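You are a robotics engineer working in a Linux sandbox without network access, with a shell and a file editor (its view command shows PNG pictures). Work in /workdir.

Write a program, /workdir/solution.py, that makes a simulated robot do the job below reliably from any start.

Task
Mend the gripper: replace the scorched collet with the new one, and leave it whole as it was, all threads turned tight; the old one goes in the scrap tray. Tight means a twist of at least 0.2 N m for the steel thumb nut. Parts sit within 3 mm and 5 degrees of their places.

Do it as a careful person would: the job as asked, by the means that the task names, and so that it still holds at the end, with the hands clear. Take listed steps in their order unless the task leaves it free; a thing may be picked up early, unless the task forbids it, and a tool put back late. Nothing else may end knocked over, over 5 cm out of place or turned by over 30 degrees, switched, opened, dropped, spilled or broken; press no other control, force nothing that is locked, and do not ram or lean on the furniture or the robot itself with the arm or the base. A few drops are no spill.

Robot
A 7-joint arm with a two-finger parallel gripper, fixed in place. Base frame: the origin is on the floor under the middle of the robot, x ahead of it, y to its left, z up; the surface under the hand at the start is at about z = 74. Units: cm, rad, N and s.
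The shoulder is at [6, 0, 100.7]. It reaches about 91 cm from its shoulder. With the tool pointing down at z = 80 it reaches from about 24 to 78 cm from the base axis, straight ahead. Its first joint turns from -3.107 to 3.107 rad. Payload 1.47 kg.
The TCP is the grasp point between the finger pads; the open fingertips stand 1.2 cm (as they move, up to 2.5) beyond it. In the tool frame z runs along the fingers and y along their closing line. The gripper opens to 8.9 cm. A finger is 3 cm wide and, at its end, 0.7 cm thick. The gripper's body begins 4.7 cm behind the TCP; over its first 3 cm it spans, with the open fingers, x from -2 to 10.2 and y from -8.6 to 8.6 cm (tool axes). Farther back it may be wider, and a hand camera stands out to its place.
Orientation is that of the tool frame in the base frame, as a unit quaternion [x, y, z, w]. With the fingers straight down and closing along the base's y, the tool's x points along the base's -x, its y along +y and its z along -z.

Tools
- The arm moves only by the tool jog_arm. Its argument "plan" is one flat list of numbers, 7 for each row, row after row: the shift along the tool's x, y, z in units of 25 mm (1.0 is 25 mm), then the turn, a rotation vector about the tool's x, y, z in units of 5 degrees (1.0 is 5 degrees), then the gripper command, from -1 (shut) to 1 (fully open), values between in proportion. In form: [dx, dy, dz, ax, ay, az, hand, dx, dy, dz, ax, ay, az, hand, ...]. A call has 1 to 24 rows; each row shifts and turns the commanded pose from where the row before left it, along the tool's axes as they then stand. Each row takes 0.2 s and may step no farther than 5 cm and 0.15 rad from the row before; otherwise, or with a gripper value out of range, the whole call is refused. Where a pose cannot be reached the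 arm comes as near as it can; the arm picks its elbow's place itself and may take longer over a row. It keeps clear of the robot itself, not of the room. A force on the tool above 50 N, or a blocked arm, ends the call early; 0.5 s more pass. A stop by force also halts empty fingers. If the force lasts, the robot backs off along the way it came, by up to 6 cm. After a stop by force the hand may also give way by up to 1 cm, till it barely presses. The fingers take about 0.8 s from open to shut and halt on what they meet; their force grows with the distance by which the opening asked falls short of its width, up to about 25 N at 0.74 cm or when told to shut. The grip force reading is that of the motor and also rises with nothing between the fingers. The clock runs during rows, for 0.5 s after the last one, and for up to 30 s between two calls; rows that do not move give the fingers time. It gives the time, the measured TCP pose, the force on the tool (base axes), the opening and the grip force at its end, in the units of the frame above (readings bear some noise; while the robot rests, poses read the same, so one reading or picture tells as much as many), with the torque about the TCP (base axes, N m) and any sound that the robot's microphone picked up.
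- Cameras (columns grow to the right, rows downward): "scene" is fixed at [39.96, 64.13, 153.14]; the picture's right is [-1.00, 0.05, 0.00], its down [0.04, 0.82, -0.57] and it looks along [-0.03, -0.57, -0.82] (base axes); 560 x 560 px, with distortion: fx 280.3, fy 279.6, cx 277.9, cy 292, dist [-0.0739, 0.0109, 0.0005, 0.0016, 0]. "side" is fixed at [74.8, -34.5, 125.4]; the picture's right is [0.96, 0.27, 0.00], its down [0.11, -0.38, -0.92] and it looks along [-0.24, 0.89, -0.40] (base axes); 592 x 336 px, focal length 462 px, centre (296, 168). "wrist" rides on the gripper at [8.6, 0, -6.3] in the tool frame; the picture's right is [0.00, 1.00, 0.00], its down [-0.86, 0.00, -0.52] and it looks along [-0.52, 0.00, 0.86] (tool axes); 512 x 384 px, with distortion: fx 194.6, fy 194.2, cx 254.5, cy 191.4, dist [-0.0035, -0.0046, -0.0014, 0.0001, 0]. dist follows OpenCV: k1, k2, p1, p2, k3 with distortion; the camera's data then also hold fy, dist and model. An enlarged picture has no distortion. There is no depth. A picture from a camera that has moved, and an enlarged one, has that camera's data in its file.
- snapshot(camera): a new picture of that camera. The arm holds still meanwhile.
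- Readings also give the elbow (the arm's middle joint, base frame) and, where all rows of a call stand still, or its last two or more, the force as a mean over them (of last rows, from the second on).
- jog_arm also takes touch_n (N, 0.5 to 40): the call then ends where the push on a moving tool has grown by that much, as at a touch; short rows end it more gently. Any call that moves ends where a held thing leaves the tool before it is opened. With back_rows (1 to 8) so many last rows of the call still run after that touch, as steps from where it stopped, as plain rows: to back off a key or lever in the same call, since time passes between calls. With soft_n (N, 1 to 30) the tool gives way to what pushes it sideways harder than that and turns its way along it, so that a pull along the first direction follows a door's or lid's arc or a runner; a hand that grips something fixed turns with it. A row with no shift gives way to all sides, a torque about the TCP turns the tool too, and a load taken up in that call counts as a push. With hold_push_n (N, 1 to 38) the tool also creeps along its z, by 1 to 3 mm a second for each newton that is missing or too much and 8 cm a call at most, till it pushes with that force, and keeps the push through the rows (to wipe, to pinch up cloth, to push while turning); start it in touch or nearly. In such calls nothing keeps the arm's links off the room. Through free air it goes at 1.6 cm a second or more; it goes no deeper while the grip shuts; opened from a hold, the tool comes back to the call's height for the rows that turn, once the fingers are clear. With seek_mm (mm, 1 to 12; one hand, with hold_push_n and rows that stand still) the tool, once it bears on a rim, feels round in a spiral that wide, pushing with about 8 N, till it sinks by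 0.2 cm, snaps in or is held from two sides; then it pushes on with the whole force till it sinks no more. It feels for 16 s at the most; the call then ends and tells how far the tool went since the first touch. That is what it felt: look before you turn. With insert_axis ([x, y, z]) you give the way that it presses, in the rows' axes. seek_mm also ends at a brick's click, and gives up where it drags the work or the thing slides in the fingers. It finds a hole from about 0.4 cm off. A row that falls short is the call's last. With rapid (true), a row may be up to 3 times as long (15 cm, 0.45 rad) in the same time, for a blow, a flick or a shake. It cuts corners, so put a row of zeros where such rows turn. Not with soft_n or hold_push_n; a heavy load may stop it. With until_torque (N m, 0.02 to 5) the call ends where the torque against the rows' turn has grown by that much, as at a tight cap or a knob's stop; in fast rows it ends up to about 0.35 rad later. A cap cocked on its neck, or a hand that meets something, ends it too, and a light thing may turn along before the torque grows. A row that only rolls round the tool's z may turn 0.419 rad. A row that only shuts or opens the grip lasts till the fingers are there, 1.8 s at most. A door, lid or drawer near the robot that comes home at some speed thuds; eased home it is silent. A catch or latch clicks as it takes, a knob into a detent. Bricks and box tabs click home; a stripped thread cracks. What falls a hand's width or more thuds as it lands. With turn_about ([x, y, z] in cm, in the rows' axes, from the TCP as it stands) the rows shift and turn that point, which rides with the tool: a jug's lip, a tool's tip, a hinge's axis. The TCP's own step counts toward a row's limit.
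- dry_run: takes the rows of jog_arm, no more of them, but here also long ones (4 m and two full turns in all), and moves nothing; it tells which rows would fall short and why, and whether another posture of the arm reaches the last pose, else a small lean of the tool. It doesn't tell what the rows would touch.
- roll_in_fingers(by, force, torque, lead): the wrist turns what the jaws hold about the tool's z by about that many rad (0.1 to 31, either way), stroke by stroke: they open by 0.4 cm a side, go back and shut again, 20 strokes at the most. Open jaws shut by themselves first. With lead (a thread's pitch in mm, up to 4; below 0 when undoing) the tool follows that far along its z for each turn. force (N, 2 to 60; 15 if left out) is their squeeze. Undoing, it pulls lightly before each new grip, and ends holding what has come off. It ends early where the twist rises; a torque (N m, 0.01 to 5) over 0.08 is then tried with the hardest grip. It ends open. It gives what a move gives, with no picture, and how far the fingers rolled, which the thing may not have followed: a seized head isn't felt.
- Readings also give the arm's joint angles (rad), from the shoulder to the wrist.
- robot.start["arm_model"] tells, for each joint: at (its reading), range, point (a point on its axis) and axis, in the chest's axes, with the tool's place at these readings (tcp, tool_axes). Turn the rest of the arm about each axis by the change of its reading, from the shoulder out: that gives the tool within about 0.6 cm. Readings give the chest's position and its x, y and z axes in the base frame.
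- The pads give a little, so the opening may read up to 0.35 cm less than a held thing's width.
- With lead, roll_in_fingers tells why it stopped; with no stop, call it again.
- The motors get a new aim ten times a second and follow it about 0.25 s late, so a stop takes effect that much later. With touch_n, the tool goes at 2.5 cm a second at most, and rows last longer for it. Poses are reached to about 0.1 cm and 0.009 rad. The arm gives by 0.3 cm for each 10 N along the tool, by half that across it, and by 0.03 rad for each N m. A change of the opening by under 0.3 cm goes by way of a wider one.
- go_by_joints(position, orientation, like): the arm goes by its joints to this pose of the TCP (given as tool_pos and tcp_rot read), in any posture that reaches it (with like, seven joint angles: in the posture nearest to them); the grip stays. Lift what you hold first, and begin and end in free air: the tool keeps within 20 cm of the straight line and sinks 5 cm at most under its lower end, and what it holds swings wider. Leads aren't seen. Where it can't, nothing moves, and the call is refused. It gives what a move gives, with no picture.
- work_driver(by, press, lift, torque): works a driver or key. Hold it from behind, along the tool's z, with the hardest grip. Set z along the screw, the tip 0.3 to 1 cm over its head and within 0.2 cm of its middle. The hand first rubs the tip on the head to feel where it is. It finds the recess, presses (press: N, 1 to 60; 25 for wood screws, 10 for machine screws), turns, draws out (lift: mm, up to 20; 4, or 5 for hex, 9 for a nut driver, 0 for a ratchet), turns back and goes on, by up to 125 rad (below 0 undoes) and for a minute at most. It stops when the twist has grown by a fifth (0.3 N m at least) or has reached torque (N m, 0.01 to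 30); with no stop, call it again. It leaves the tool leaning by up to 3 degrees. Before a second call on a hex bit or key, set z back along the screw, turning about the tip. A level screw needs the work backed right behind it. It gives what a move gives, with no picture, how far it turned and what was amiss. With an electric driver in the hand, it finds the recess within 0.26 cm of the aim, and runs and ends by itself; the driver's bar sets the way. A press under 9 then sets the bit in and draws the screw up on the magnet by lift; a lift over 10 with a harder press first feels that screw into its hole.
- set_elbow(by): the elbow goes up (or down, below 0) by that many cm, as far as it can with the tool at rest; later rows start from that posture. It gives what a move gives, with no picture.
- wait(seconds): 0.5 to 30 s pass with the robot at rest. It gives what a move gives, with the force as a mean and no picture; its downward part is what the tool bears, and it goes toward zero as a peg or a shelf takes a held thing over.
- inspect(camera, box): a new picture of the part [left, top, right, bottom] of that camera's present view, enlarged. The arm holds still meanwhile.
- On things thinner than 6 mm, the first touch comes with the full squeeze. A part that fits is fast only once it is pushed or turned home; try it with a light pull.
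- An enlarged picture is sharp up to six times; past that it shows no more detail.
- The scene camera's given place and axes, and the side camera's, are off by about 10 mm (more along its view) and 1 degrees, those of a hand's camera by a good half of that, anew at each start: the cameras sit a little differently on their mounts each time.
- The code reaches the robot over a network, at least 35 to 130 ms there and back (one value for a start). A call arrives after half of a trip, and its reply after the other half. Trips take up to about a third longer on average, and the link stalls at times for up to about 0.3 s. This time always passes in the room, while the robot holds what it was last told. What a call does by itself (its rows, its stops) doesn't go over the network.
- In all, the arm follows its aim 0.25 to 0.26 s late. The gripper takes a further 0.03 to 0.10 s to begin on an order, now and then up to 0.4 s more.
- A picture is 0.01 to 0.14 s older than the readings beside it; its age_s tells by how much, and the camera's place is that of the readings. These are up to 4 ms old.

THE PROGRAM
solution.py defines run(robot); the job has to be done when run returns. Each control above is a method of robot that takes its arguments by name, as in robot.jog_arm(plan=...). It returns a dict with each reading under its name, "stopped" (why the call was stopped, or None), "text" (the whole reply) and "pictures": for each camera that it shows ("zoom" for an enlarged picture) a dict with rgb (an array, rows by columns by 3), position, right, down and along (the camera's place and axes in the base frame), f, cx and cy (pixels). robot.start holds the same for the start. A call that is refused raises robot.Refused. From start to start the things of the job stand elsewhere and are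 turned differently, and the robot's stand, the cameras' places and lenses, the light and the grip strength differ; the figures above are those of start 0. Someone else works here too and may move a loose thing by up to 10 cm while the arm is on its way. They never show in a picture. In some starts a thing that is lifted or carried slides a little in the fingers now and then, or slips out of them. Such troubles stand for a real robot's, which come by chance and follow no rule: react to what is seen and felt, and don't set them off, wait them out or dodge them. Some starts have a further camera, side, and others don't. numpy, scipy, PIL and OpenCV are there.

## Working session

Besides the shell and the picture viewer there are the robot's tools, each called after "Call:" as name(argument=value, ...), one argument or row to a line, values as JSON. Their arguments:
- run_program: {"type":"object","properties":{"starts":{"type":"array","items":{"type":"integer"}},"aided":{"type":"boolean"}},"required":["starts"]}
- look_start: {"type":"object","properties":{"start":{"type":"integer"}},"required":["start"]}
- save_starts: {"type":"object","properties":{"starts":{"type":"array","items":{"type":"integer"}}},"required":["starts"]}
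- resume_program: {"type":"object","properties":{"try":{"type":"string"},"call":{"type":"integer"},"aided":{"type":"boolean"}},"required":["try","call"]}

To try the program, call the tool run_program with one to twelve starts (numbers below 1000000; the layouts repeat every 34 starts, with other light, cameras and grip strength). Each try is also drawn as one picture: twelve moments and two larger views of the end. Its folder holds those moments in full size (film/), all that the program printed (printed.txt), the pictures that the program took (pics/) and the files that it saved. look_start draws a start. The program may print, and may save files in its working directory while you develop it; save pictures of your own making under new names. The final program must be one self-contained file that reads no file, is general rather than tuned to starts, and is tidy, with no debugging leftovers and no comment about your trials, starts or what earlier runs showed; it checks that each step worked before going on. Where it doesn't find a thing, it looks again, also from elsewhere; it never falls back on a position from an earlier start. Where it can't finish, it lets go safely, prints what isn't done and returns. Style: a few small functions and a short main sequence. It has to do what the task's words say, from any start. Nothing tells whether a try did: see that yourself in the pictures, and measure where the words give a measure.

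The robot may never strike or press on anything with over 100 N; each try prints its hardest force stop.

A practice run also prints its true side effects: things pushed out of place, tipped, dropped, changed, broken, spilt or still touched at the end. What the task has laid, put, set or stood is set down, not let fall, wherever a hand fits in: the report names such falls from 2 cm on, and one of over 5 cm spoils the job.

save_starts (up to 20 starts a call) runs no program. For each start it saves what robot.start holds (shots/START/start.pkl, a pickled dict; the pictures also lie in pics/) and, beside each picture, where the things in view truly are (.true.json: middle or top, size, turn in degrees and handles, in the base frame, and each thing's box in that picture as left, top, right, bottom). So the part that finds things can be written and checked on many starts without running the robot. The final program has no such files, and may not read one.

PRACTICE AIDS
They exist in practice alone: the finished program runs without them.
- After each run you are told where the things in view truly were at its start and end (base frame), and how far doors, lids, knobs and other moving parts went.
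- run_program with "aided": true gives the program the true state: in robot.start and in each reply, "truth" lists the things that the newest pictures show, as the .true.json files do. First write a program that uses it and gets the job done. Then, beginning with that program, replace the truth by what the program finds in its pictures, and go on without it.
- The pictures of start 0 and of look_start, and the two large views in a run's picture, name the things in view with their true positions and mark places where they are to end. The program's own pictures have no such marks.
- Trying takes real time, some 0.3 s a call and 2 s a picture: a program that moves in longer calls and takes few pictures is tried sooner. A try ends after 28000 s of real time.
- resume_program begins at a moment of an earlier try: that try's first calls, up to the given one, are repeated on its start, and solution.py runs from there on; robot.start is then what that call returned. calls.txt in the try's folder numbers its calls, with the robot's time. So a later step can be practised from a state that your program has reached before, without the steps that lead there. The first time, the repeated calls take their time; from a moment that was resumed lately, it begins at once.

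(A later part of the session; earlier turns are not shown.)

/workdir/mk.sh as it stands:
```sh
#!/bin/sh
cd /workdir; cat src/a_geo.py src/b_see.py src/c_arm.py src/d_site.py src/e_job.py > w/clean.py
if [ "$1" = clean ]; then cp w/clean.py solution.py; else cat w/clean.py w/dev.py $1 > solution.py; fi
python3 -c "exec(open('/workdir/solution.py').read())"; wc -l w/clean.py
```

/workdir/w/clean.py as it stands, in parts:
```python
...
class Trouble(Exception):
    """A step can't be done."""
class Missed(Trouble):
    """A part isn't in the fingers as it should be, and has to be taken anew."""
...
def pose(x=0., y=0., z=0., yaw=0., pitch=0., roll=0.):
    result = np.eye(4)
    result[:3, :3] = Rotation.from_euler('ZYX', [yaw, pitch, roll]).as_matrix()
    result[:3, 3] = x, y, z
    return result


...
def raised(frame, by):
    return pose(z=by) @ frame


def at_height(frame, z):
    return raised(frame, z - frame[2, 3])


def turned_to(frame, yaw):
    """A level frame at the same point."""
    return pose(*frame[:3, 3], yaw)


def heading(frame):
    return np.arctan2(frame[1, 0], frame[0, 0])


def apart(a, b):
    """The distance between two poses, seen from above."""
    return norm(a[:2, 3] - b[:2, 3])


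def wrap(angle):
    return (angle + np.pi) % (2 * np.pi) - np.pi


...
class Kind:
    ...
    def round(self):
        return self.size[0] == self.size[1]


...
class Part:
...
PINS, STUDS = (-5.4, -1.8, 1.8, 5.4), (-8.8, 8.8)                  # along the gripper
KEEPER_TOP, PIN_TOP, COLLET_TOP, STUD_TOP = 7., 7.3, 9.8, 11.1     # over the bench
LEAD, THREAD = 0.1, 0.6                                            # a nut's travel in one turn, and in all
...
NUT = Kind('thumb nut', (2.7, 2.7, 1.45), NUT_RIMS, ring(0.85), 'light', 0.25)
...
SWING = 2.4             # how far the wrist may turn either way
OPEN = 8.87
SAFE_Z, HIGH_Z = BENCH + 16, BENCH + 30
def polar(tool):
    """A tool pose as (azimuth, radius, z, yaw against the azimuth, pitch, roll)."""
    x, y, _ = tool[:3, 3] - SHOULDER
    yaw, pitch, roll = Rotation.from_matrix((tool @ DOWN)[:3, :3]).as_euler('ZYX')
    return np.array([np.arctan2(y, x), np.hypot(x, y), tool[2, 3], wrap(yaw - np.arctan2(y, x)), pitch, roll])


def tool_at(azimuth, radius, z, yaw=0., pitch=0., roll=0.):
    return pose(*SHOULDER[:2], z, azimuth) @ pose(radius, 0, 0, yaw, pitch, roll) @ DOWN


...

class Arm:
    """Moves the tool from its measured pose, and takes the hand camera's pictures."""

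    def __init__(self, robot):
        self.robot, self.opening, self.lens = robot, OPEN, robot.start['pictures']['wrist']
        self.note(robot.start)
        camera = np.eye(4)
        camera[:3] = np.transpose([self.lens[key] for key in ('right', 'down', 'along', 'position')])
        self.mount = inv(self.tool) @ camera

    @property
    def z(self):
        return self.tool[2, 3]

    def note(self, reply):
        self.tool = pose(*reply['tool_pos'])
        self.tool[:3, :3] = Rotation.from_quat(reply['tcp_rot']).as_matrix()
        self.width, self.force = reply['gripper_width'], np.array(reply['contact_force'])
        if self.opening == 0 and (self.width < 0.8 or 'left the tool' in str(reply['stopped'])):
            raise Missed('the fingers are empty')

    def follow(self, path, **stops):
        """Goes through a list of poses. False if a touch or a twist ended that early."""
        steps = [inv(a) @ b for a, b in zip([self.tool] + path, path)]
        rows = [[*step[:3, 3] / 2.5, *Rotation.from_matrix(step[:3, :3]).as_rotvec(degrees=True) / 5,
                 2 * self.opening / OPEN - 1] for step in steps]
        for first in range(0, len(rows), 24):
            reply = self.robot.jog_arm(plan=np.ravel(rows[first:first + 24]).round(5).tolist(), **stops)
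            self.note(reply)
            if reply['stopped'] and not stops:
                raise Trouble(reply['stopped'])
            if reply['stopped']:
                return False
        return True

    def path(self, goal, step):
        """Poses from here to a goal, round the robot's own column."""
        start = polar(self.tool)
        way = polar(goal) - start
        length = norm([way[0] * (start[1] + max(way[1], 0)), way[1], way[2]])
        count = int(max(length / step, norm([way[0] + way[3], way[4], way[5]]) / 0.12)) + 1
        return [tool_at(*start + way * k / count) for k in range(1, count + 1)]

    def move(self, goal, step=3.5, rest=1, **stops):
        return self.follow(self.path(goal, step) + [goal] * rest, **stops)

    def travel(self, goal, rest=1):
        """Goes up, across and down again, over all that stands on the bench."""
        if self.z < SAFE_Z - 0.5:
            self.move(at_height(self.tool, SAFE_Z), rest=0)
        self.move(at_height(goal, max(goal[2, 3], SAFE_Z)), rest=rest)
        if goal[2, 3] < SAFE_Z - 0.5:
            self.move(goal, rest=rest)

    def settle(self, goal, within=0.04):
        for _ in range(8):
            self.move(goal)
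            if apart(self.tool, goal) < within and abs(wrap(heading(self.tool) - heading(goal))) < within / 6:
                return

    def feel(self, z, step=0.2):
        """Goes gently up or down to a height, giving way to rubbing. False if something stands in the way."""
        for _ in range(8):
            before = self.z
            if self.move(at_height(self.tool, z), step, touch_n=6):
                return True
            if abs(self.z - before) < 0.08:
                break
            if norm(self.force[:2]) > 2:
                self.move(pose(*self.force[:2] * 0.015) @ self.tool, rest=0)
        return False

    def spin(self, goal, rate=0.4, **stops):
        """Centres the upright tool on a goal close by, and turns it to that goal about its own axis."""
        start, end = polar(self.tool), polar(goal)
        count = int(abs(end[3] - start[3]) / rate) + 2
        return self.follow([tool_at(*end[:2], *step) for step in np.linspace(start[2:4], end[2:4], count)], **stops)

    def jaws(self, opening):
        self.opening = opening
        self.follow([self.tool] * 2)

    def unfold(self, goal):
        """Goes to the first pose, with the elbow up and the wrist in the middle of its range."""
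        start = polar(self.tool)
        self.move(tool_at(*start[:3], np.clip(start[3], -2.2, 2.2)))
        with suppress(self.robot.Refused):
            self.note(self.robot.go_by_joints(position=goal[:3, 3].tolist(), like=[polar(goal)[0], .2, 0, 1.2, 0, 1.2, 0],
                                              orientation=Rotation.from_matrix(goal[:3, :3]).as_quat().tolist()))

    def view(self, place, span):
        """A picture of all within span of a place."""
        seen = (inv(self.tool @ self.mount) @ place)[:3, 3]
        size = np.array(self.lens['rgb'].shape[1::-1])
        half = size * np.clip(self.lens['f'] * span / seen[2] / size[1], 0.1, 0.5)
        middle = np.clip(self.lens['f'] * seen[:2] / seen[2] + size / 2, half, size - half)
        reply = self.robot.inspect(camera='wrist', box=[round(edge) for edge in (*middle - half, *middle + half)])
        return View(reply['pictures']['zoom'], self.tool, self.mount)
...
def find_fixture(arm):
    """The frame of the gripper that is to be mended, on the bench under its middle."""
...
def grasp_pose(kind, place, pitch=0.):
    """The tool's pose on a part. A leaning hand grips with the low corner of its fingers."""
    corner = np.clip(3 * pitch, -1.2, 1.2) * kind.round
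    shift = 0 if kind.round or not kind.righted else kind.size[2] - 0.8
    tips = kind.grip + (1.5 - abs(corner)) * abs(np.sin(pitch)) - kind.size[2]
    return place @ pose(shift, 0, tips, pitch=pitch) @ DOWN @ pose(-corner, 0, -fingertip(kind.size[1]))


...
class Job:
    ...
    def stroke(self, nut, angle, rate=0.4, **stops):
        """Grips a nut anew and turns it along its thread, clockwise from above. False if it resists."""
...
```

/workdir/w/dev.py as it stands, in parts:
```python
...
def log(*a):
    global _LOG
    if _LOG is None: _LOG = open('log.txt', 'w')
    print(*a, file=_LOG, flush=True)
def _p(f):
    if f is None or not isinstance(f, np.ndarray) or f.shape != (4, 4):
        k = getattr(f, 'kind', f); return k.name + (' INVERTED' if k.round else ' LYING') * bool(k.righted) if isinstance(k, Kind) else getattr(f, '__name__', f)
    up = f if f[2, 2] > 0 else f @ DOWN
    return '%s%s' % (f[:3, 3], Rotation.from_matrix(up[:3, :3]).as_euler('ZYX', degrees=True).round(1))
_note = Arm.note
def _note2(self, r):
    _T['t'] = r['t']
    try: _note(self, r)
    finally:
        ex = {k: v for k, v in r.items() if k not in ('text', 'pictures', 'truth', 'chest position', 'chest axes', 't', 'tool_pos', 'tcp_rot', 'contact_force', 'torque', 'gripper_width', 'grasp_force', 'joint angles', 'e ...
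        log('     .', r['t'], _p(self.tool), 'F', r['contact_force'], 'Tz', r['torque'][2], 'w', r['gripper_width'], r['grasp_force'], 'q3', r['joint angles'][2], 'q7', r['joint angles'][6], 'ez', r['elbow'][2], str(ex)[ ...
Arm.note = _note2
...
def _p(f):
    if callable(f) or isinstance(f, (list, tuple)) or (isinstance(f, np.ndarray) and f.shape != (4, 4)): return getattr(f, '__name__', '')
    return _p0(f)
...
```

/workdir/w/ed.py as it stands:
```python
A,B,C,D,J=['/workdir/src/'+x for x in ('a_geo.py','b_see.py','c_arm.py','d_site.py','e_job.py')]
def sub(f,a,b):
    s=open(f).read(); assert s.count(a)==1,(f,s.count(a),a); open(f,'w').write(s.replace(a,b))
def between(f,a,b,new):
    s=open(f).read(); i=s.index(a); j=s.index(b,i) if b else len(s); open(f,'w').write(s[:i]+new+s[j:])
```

```bash
cd /workdir && grep -oh "'[a-z ]*reach[a-z ]*': .\{0,120\}" runs/01*/log.txt | sort | uniq -c | sort -rn | head -3; grep -ohr "commanded pose now lies.\{0,120\}" runs/00* 2>/dev/null | sort | uniq -c | sort -rn | head -5
python3 - <<'EOF'
exec(open('/workdir/w/ed.py').read())
between(C,'class Arm:','    def unfold', '''class Arm:
    """Moves the tool, and takes the hand camera's pictures. `tool` is the measured pose, `aim` the commanded one."""

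    def __init__(self, robot):
        self.robot, self.opening, self.lens = robot, OPEN, robot.start['pictures']['wrist']
        self.note(robot.start)
        camera = np.eye(4)
        camera[:3] = np.transpose([self.lens[key] for key in ('right', 'down', 'along', 'position')])
        self.mount = inv(self.tool) @ camera

    @property
    def z(self):
        return self.tool[2, 3]

    def note(self, reply, aim=None):
        self.tool = pose(*reply['tool_pos'])
        self.tool[:3, :3] = Rotation.from_quat(reply['tcp_rot']).as_matrix()
        self.aim = self.tool if aim is None or reply['stopped'] or norm(aim - self.tool) > 1.5 else aim
        self.width, self.force = reply['gripper_width'], np.array(reply['contact_force'])
        if self.opening == 0 and (self.width < 0.8 or 'left the tool' in str(reply['stopped'])):
            raise Missed('the fingers are empty')

    def follow(self, path, **stops):
        """Goes through a list of poses. False if a touch or a twist ended that early."""
        for first in range(0, len(path), 24):
            poses = path[first:first + 24]
            steps = [inv(a) @ b for a, b in zip([path[first - 1] if first else self.aim] + poses, poses)]
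            rows = [[*step[:3, 3] / 2.5, *Rotation.from_matrix(step[:3, :3]).as_rotvec(degrees=True) / 5,
                     2 * self.opening / OPEN - 1] for step in steps]
            reply = self.robot.jog_arm(plan=np.ravel(rows).round(5).tolist(), **stops)
            self.note(reply, poses[-1])
            if reply['stopped'] and not stops:
                raise Trouble(reply['stopped'])
            if reply['stopped']:
                return False
        return True

    def path(self, goal, step):
        """Poses from here to a goal, round the robot's own column."""
        start = polar(self.aim)
        way = polar(goal) - start
        length = norm([way[0] * (start[1] + max(way[1], 0)), way[1], way[2]])
        count = int(max(length / step, norm([way[0] + way[3], way[4], way[5]]) / 0.12)) + 1
        return [tool_at(*start + way * k / count) for k in range(1, count + 1)]

    def move(self, goal, step=3.5, rest=1, **stops):
        return self.follow(self.path(goal, step) + [goal] * rest, **stops)

    def rise(self, z, step=3.5):
        self.move(at_height(self.aim, z), step, rest=0)

    def travel(self, goal, rest=1):
        """Goes up, across and down again, over all that stands on the bench."""
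        if self.z < SAFE_Z - 0.5:
            self.rise(SAFE_Z)
        self.move(at_height(goal, max(goal[2, 3], SAFE_Z)), rest=rest)
        if goal[2, 3] < SAFE_Z - 0.5:
            self.move(goal, rest=rest)

    def settle(self, goal, within=0.04):
        """Goes to a pose in free air, making up for what is measured to be amiss."""
        for _ in range(8):
            self.move(goal)
            self.aim = self.tool
            if apart(self.tool, goal) < within and abs(wrap(heading(self.tool) - heading(goal))) < within / 6:
                return

    def feel(self, z, step=0.2):
        """Goes gently up or down to a height, giving way to rubbing. False if something stands in the way."""
        for _ in range(8):
            before = self.z
            if self.move(at_height(self.aim, z), step, touch_n=6):
                return True
            if abs(self.z - before) < 0.08:
                break
            if norm(self.force[:2]) > 2:
                self.move(pose(*self.force[:2] * 0.015) @ self.aim, rest=0)
        return False

    def spin(self, goal, rate=0.4, **stops):
        """Centres the upright tool on a goal close by, and turns it to that goal about its own axis."""
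        start, end = polar(self.aim), polar(goal)
        count = int(abs(end[3] - start[3]) / rate) + 2
        return self.follow([tool_at(*end[:2], *step) for step in np.linspace(start[2:4], end[2:4], count)], **stops)

    def jaws(self, opening):
        self.opening = opening
        self.follow([self.aim] * 2)

''')
s=open('/workdir/w/dev.py').read()
s=s.replace("def _note2(self, r):","def _note2(self, r, aim=None):").replace("try: _note(self, r)","try: _note(self, r, aim)").replace("_p(self.tool), 'F'","_p(self.tool), 'aim', (self.aim - self.tool)[:3, 3], 'F'").replace("str(ex)[:130]","str(ex)[:330].replace('the force on the tool changed by as much as was asked', 'touch')")
open('/workdir/w/dev.py','w').write(s)
EOF
cat > w/x2.py <<'EOF'
def _run(robot):
    job = Job(robot); arm = job.arm
    job.fixture = find_fixture(arm)
    def truth(home):
        arm.view(home, 2)
        t = min([t for t in _T['truth'] if 'nut' in t['name']], key=lambda t: norm(t['centre'][:2] - home[:2, 3]))
        return t['centre'][2], t['yaw'], t['tilt'], [t['centre'][2] for t in _T['truth'] if 'stripper' in t['name']]
    for k, x in enumerate(STUDS):
        home = job.fixture @ pose(x, 0, COLLET_TOP + NUT.size[2])
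        home = turned_to(home, polar(home)[0] - SWING)
        nut = Part(NUT, home, home)
        def G(yaw): return grasp_pose(NUT, turned_to(nut.place, polar(home)[0] + yaw))
        arm.jaws(4.1); arm.travel(raised(G(0), 2)); arm.settle(raised(G(0), 2), .08); arm.feel(G(0)[2, 3])
        log('X start', truth(home))
        def curve():
            for tq in (0.12, 0.17, 0.22, 0.27, 0.32):
                arm.jaws(4.1); arm.spin(G(1)); arm.jaws(0)
                r = arm.spin(G(-1), 0.04, until_torque=tq)
                log('X  curve', tq, r, 'turned %.2f' % (1 - polar(arm.tool)[3]), truth(home))
        if k == 0: curve()
        for trial in range(2):
            tot = 0
            for i in range(20):
                a = 4.8 if i < 6 else 1.2
                job.stroke(nut, -a); tot += a
                z0 = arm.z
                free = arm.move(raised(arm.tool, 0.9), 0.15, touch_n=6)
                if i >= 5: log('X  undo %.1f z %.2f' % (tot, z0), free, truth(home))
                if free: break
            up = raised(arm.aim, 0.6)
            arm.move(up)
            arm.spin(tool_at(*polar(up)[:3], 2.4)); arm.settle(arm.aim)
            arm.feel(arm.z - 2.2); log('X  down z %.2f' % arm.z, truth(home))
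            zin = arm.z
            for i in range(12):
                if polar(arm.aim)[3] < -2: 
                    arm.jaws(4.1); arm.spin(tool_at(*polar(arm.aim)[:3], 2.4)); arm.jaws(0)
                arm.spin(tool_at(*polar(arm.aim)[:2], zin - 0.05, polar(arm.aim)[3] - 0.6), 0.2)
                free = arm.move(raised(arm.tool, 0.5), 0.15, touch_n=6)
                log('X  in %.1f' % (0.6 * i + 0.6), free, truth(home))
                if not free: break
                arm.feel(zin - 0.3)
            nut.place = raised(home, THREAD); tot = 0.6 * i + 0.6
            for i in range(14):
                r = job.stroke(nut, 4.8, 0.33 if i < 5 else 0.11, until_torque=0.22)
                tot += SWING - polar(arm.tool)[3]
                if i >= 5: log('X  down %.1f z %.2f' % (tot, arm.z), r, truth(home))
                if not r: break
        curve()
        arm.jaws(4.1); arm.rise(SAFE_Z)
EOF
./mk.sh w/x2.py
```

```text
     15 commanded pose now lies on the row's line, as far along as the tool got"}
      4 commanded pose now lies on the row's line, as far along as the tool got", 'stopped in row 8': "the force on the tool changed by as much as was 
      3 commanded pose now lies on the row's line, as far along as the tool got", 'stopped in row 7': "the force on the tool changed by as much as was 
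      2 commanded pose now lies on the row's line, as far along as the tool got", 'stopped in row 9': "the force on the tool changed by as much as was 
      2 commanded pose now lies on the row's line, as far along as the tool got", 'stopped in row 4': "the force on the tool changed by as much as was 
958 w/clean.py
```

Call:
run_program(
  starts=[2,1],
  aided=true,
)

```text
start 2: the program crashed; ended at 1050 s after 594 calls; force stops 1, the hardest at 50 N; side effects: cg nut2 on the floor; picture: runs/019_start2/film.png
truly, at the start (base frame, cm): collet middle [60.2, 32.5, 81.8], turned -45.0 degrees; new collet middle [81.7, 22.8, 76.0], turned -35.0 degrees; collet middle [65.3, 27.4, 81.8], turned -45.0 degrees; collet middle [67.8, 24.8, 81.8], turned -45.0 degrees; silver keeper plate middle [64.0, 28.6, 80.6], turned -45.0 degrees; black stripper plate middle [64.0, 28.6, 83.4], turned -45.0 degrees; white spacer middle [57.8, 34.9, 82.0], turned -45.0 degrees; white spacer middle [70.2, 22.4, 82.0], turned -45.0 degrees; steel thumb nut middle [57.8, 34.9, 84.5], turned -45.0 degrees; steel thumb nut middle [70.2, 22.4, 84.5], turned -45.0 degrees; scorched collet middle [62.7, 29.9, 81.8], turned -45.0 degrees; scrap top [41.3, 48.1, 74.4], turned -31.0 degrees
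truly, at the end (base frame, cm): collet middle [60.2, 32.5, 81.8], turned -45.0 degrees; new collet middle [81.7, 22.8, 76.0], turned -35.0 degrees; collet middle [65.3, 27.4, 81.8], turned -45.0 degrees; collet middle [67.9, 24.9, 81.8], turned -45.0 degrees; silver keeper plate middle [64.0, 28.7, 80.6], turned -45.0 degrees; black stripper plate middle [64.1, 28.6, 83.4], turned -45.0 degrees; white spacer middle [57.8, 34.9, 82.0], turned -45.0 degrees; white spacer middle [70.3, 22.4, 82.0], turned -45.0 degrees; steel thumb nut middle [57.8, 34.9, 84.5], turned -111.0 degrees; steel thumb nut middle [46.2, -6.5, 73.3], turned -130.0 degrees; scorched collet middle [62.7, 29.9, 81.8], turned -45.0 degrees; scrap top [41.3, 48.1, 74.4], turned -31.0 degrees; leaflet middle [78.4, 50.7, 87.3], turned -48.0 degrees; scrap tray middle [41.3, 48.1, 75.5], turned -31.0 degrees
Traceback (most recent call last):
  File "solution.py", line 1038, in run
    try: _run(robot)
         ~~~~^^^^^^^
  File "solution.py", line 1090, in _run
    curve()
    ~~~~~^^
  File "solution.py", line 1058, in curve
    arm.jaws(4.1); arm.spin(G(1)); arm.jaws(0)
                                   ~~~~~~~~^^^
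  File "solution.py", line 447, in jaws
    self.follow([self.aim] * 2)
    ~~~~~~~~~~~^^^^^^^^^^^^^^^^
  File "solution.py", line 390, in follow
    self.note(reply, poses[-1])
    ~~~~~~~~~^^^^^^^^^^^^^^^^^^
  File "solution.py", line 977, in _note2
    try: _note(self, r, aim)
         ~~~~~^^^^^^^^^^^^^^
  File "solution.py", line 380, in note
    raise Missed('the fingers are empty')
<run_path>.Missed: the fingers are empty

start 1: the program ran to its end; ended at 1123 s after 653 calls; force stops 0; side effects: none; picture: runs/019_start1/film.png
truly, at the start (base frame, cm): collet middle [60.5, -9.6, 81.8], turned -90.0 degrees; new collet middle [71.0, -11.0, 76.0], turned 139.0 degrees; collet middle [60.5, -16.8, 81.8], turned -90.0 degrees; collet middle [60.5, -20.4, 81.8], turned -90.0 degrees; silver keeper plate middle [60.5, -15.0, 80.6], turned -90.0 degrees; black stripper plate middle [60.5, -15.0, 83.4], turned -90.0 degrees; white spacer middle [60.5, -6.2, 82.0], turned -90.0 degrees; steel thumb nut middle [60.5, -6.2, 84.5], turned -90.0 degrees; steel thumb nut middle [60.5, -23.8, 84.5], turned -90.0 degrees; scorched collet middle [60.5, -13.2, 81.8], turned -90.0 degrees; scrap top [62.1, 6.3, 74.4], turned -100.0 degrees
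truly, at the end (base frame, cm): collet middle [60.5, -9.6, 81.8], turned -90.0 degrees; new collet middle [71.0, -11.0, 76.0], turned 139.0 degrees; collet middle [60.5, -16.8, 81.8], turned -90.0 degrees; collet middle [60.5, -20.4, 81.8], turned -90.0 degrees; silver keeper plate middle [60.6, -15.0, 80.6], turned -90.0 degrees; black stripper plate middle [60.6, -14.9, 83.4], turned -90.0 degrees; white spacer middle [60.6, -6.2, 82.0], turned -90.0 degrees; steel thumb nut middle [60.5, -6.2, 84.5], turned -142.0 degrees; steel thumb nut middle [60.5, -23.8, 84.5], turned -52.0 degrees; scorched collet middle [60.5, -13.2, 81.8], turned -90.0 degrees; scrap top [62.1, 6.3, 74.4], turned -100.0 degrees; leaflet middle [90.4, -14.4, 87.3], turned -80.0 degrees; scrap tray middle [62.1, 6.3, 75.5], turned -100.0 degrees
```

```bash
cd /workdir && for r in runs/019_start*; do echo $r; grep '^X\|RAISED\|Error' $r/log.txt | cut -c1-200; done; grep -oh "stopped.*" runs/019_start2/log.txt | cut -c1-300| sed 's/row [0-9]*/row N/' | sort | uniq -c | sort -rn | head
```

```text
runs/019_start1
X start (84.5, -90.0, 0, [83.4])
X  curve 0.12 False turned 0.09 (84.5, -90.0, 0, [83.4])
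X  curve 0.17 False turned 0.13 (84.5, -92.0, 0, [83.4])
X  curve 0.22 False turned 0.24 (84.5, -97.0, 0, [83.4])
X  curve 0.27 False turned 0.36 (84.5, -104.0, 0, [83.4])
X  curve 0.32 False turned 1.04 (84.5, -111.0, 0, [83.4])
X  undo 28.8 z 86.97 False (85.0, 63.0, 0, [83.4])
X  undo 30.0 z 87.06 False (85.0, 133.0, 0, [83.4])
X  undo 31.2 z 87.08 False (85.0, -159.0, 0, [83.4])
X  undo 32.4 z 87.14 False (85.0, -90.0, 0, [83.4])
X  undo 33.6 z 87.12 False (85.0, -19.0, 0, [83.4])
X  undo 34.8 z 87.12 False (85.1, 48.0, 0, [83.4])
X  undo 36.0 z 87.13 False (85.1, 117.0, 0, [83.4])
X  undo 37.2 z 87.16 False (85.1, -173.0, 0, [83.4])
X  undo 38.4 z 87.21 False (85.1, -105.0, 0, [83.4])
X  undo 39.6 z 87.22 True (85.9, -37.0, 0, [83.4])
X  down z 87.27 (85.1, 66.0, 0, [83.4])
X  in 0.6 False (85.1, 32.0, 0, [83.4])
X  down 26.9 z 86.34 False (84.7, -37.0, 0, [83.4])
X  undo 28.8 z 87.17 True (86.0, 170.0, 0, [83.4])
X  down z 87.17 (85.1, 172.0, 0, [83.4])
X  in 0.6 False (85.1, 138.0, 0, [83.4])
X  down 26.9 z 86.42 False (84.7, 69.0, 0, [83.4])
X  curve 0.12 True turned 2.00 (84.7, -47.0, 0, [83.4])
X  curve 0.17 True turned 2.01 (84.6, -162.0, 0, [83.4])
X  curve 0.22 True turned 2.01 (84.6, 83.0, 0, [83.4])
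X  curve 0.27 True turned 2.01 (84.6, -32.0, 0, [83.4])
X  curve 0.32 True turned 2.01 (84.5, -142.0, 0, [83.4])
X start (84.5, -90.0, 0, [83.4])
X  undo 28.8 z 87.02 False (85.0, 114.0, 0, [83.4])
X  undo 30.0 z 87.01 False (85.0, -178.0, 0, [83.4])
X  undo 31.2 z 87.09 False (85.0, -110.0, 0, [83.4])
X  undo 32.4 z 87.12 False (85.0, -38.0, 0, [83.4])
X  undo 33.6 z 87.04 False (85.0, 29.0, 0, [83.4])
X  undo 34.8 z 87.18 False (85.1, 97.0, 0, [83.4])
X  undo 36.0 z 87.13 False (85.1, 166.0, 0, [83.4])
X  undo 37.2 z 87.20 False (85.1, -124.0, 0, [83.4])
X  undo 38.4 z 87.14 True (86.0, -56.0, 0, [83.4])
X  down z 87.17 (85.1, 47.0, 0, [83.4])
X  in 0.6 False (85.1, 12.0, 0, [83.4])
X  down 29.4 z 86.33 True (84.6, 162.0, 0, [83.4])
X  down 34.2 z 86.32 True (84.6, -114.0, 0, [83.4])
X  down 39.0 z 86.34 True (84.5, -27.0, 0, [83.4])
X  down 39.7 z 86.30 False (84.5, -62.0, 0, [83.4])
X  undo 28.8 z 87.02 False (84.9, 145.0, 0, [83.4])
X  undo 30.0 z 87.06 False (85.0, -147.0, 0, [83.4])
X  undo 31.2 z 87.07 False (85.0, -78.0, 0, [83.4])
X  undo 32.4 z 87.15 False (85.0, -8.0, 0, [83.4])
X  undo 33.6 z 87.04 False (85.0, 59.0, 0, [83.4])
X  undo 34.8 z 87.11 False (85.0, 127.0, 0, [83.4])
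X  undo 36.0 z 87.10 False (85.0, -163.0, 0, [83.4])
X  undo 37.2 z 87.13 False (85.1, -95.0, 0, [83.4])
X  undo 38.4 z 87.23 False (85.1, -26.0, 0, [83.4])
X  undo 39.6 z 87.19 False (85.1, 44.0, 0, [83.4])
X  undo 40.8 z 87.16 True (86.0, 114.0, 1, [83.4])
X  down z 87.71 (85.7, -142.0, 0, [83.4])
X  in 0.6 True (86.1, -177.0, 0, [83.4])
X  in 1.2 True (86.0, 149.0, 0, [83.4])
X  in 1.8 True (85.9, 114.0, 0, [83.4])
X  in 2.4 True (86.0, 79.0, 0, [83.4])
X  in 3.0 True (85.9, 45.0, 1, [83.4])
X  in 3.6 True (85.8, 10.0, 1, [83.4])
X  in 4.2 True (85.1, -24.0, 0, [83.4])
X  in 4.8 True (85.1, -58.0, 0, [83.4])
X  in 5.4 True (85.1, -92.0, 0, [83.4])
X  in 6.0 True (85.1, -126.0, 0, [83.4])
X  in 6.6 True (85.1, -157.0, 0, [83.4])
X  in 7.2 True (85.0, 169.0, 0, [83.4])
X  down 36.0 z 86.31 True (84.6, -33.0, 0, [83.4])
X  down 40.8 z 86.30 True (84.5, 54.0, 0, [83.4])
X  down 42.6 z 86.28 False (84.5, -35.0, 0, [83.4])
X  curve 0.12 False turned -0.00 (84.5, -37.0, 0, [83.4])
X  curve 0.17 False turned 0.01 (84.5, -38.0, 0, [83.4])
X  curve 0.22 False turned 0.01 (84.5, -40.0, 0, [83.4])
X  curve 0.27 False turned 0.05 (84.5, -43.0, 0, [83.4])
X  curve 0.32 False turned 0.23 (84.5, -52.0, 0, [83.4])
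runs/019_start2
X start (84.5, -45.0, 0, [83.4])
X  curve 0.12 False turned 0.01 (84.5, -46.0, 0, [83.4])
X  curve 0.17 False turned 0.08 (84.5, -48.0, 0, [83.4])
X  curve 0.22 False turned 0.10 (84.5, -50.0, 0, [83.4])
X  curve 0.27 False turned 0.22 (84.5, -56.0, 0, [83.4])
X  curve 0.32 False turned 0.31 (84.5, -61.0, 0, [83.4])
X  undo 28.8 z 87.03 False (85.0, 150.0, 0, [83.4])
X  undo 30.0 z 86.90 False (85.0, -141.0, 0, [83.4])
X  undo 31.2 z 87.14 False (85.0, -71.0, 0, [83.4])
X  undo 32.4 z 87.01 False (85.0, -4.0, 0, [83.4])
X  undo 33.6 z 87.01 False (85.1, 65.0, 0, [83.4])
X  undo 34.8 z 87.05 False (85.1, 135.0, 0, [83.4])
X  undo 36.0 z 87.21 False (85.1, -156.0, 0, [83.4])
X  undo 37.2 z 87.01 False (85.1, -88.0, 0, [83.4])
X  undo 38.4 z 87.12 True (85.9, -19.0, 0, [83.4])
X  down z 87.13 (85.1, 85.0, 0, [83.4])
X  in 0.6 False (85.1, 51.0, 0, [83.4])
X  down 26.9 z 86.36 False (84.7, -6.0, 0, [83.4])
X  undo 28.8 z 87.20 True (86.1, -155.0, 1, [83.5])
X  down z 87.22 (85.1, -155.0, 0, [83.5])
X  in 0.6 False (85.1, 170.0, 0, [83.5])
X  down 26.9 z 86.39 False (84.7, 104.0, 0, [83.4])
X  curve 0.12 True turned 2.00 (84.7, -10.0, 0, [83.4])
X  curve 0.17 True turned 2.01 (84.6, -127.0, 0, [83.4])
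X  curve 0.22 True turned 2.01 (84.6, 118.0, 0, [83.4])
X  curve 0.27 True turned 2.01 (84.6, 3.0, 0, [83.4])
X  curve 0.32 True turned 2.01 (84.5, -111.0, 0, [83.4])
X start (84.5, -45.0, 0, [83.4])
X  undo 28.8 z 86.97 False (85.0, 159.0, 0, [83.4])
X  undo 30.0 z 87.09 False (85.0, -132.0, 0, [83.4])
X  undo 31.2 z 87.02 False (85.0, -63.0, 0, [83.4])
X  undo 32.4 z 87.03 False (85.0, 6.0, 0, [83.4])
X  undo 33.6 z 87.15 False (85.0, 71.0, 0, [83.4])
X  undo 34.8 z 87.06 False (85.1, 140.0, 0, [83.4])
X  undo 36.0 z 87.12 False (85.1, -151.0, 0, [83.4])
X  undo 37.2 z 87.13 False (85.1, -81.0, 0, [83.4])
X  undo 38.4 z 87.18 True (86.1, -13.0, 0, [83.4])
X  down z 87.21 (85.1, 90.0, 0, [83.4])
X  in 0.6 False (85.1, 55.0, 0, [83.4])
X  down 29.4 z 86.33 True (84.6, -154.0, 0, [83.4])
X  down 34.2 z 86.31 True (84.6, -70.0, 0, [83.4])
X  down 38.4 z 86.28 False (84.5, 47.0, 0, [83.4])
X  undo 28.8 z 87.00 False (85.0, -101.0, 0, [83.4])
X  undo 30.0 z 87.15 False (85.0, -32.0, 0, [83.4])
X  undo 31.2 z 87.11 False (85.0, 38.0, 0, [83.4])
X  undo 32.4 z 86.98 False (85.0, 106.0, 0, [83.4])
X  undo 33.6 z 87.07 False (85.0, 174.0, 0, [83.4])
X  undo 34.8 z 87.11 False (85.0, -117.0, 0, [83.4])
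X  undo 36.0 z 87.22 False (85.1, -48.0, 0, [83.4])
X  undo 37.2 z 87.11 False (85.1, 20.0, 0, [83.4])
X  undo 38.4 z 87.13 False (85.1, 89.0, 0, [83.4])
X  undo 39.6 z 87.23 True (86.1, 159.0, 1, [83.4])
X  down z 87.82 (85.7, -98.0, 1, [83.4])
X  in 0.6 True (86.2, -133.0, 1, [83.4])
X  in 1.2 True (86.1, -167.0, 0, [83.4])
X  in 1.8 True (86.2, 159.0, 0, [83.4])
X  in 2.4 True (86.2, 125.0, 0, [83.4])
X  in 3.0 True (86.2, 90.0, 0, [83.4])
X  in 3.6 True (86.3, 56.0, 0, [83.4])
X  in 4.2 True (86.2, 22.0, 0, [83.4])
X  in 4.8 True (86.2, -12.0, 0, [83.4])
X  in 5.4 True (85.6, -53.0, 76, [83.4])
X  in 6.0 True (85.6, -88.0, 76, [83.4])
X  in 6.6 True (85.6, -122.0, 76, [83.4])
X  in 7.2 True (85.7, -157.0, 76, [83.4])
X  curve 0.12 True turned 2.00 (85.2, -39.0, 90, [83.4])
     23 stopped': "stopped in row N: touch; the commanded pose now lies on the row's line, as far along as the tool got", 'stopped in row 4': "touch; the commanded pose now lies on the row's line, as far along as the tool got"}
     19 stopped': "stopped in row N: touch; the commanded pose now lies on the row's line, as far along as the tool got", 'stopped in row 5': "touch; the commanded pose now lies on the row's line, as far along as the tool got"}
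      9 stopped': "stopped in row N: touch; the commanded pose now lies on the row's line, as far along as the tool got", 'stopped in row 6': "touch; the commanded pose now lies on the row's line, as far along as the tool got"}
      6 stopped': "stopped in row N: touch; the commanded pose now lies on the row's line, as far along as the tool got", 'stopped in row 3': "touch; the commanded pose now lies on the row's line, as far along as the tool got"}
      2 stopped': 'stopped in row N: the torque grew by the amount asked; the commanded pose is now the measured one', 'stopped in row 24': 'the torque grew by the amount asked; the commanded pose is now the measured one'}
      2 stopped': "stopped in row N: touch; the commanded pose now lies on the row's line, as far along as the tool got", 'stopped in row 11': "touch; the commanded pose now lies on the row's line, as far along as the tool got"}
      1 stopped': 'stopped in row N: the torque grew by the amount asked; the commanded pose is now the measured one', 'stopped in row 8': 'the torque grew by the amount asked; the commanded pose is now the measured one'}
      1 stopped': 'stopped in row N: the torque grew by the amount asked; the commanded pose is now the measured one', 'stopped in row 5': 'the torque grew by the amount asked; the commanded pose is now the measured one'}
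      1 stopped': 'stopped in row N: the torque grew by the amount asked; the commanded pose is now the measured one', 'stopped in row 4': 'the torque grew by the amount asked; the commanded pose is now the measured one'}
      1 stopped': 'stopped in row N: the torque grew by the amount asked; the commanded pose is now the measured one', 'stopped in row 3': 'the torque grew by the amount asked; the commanded pose is now the measured one'}
```

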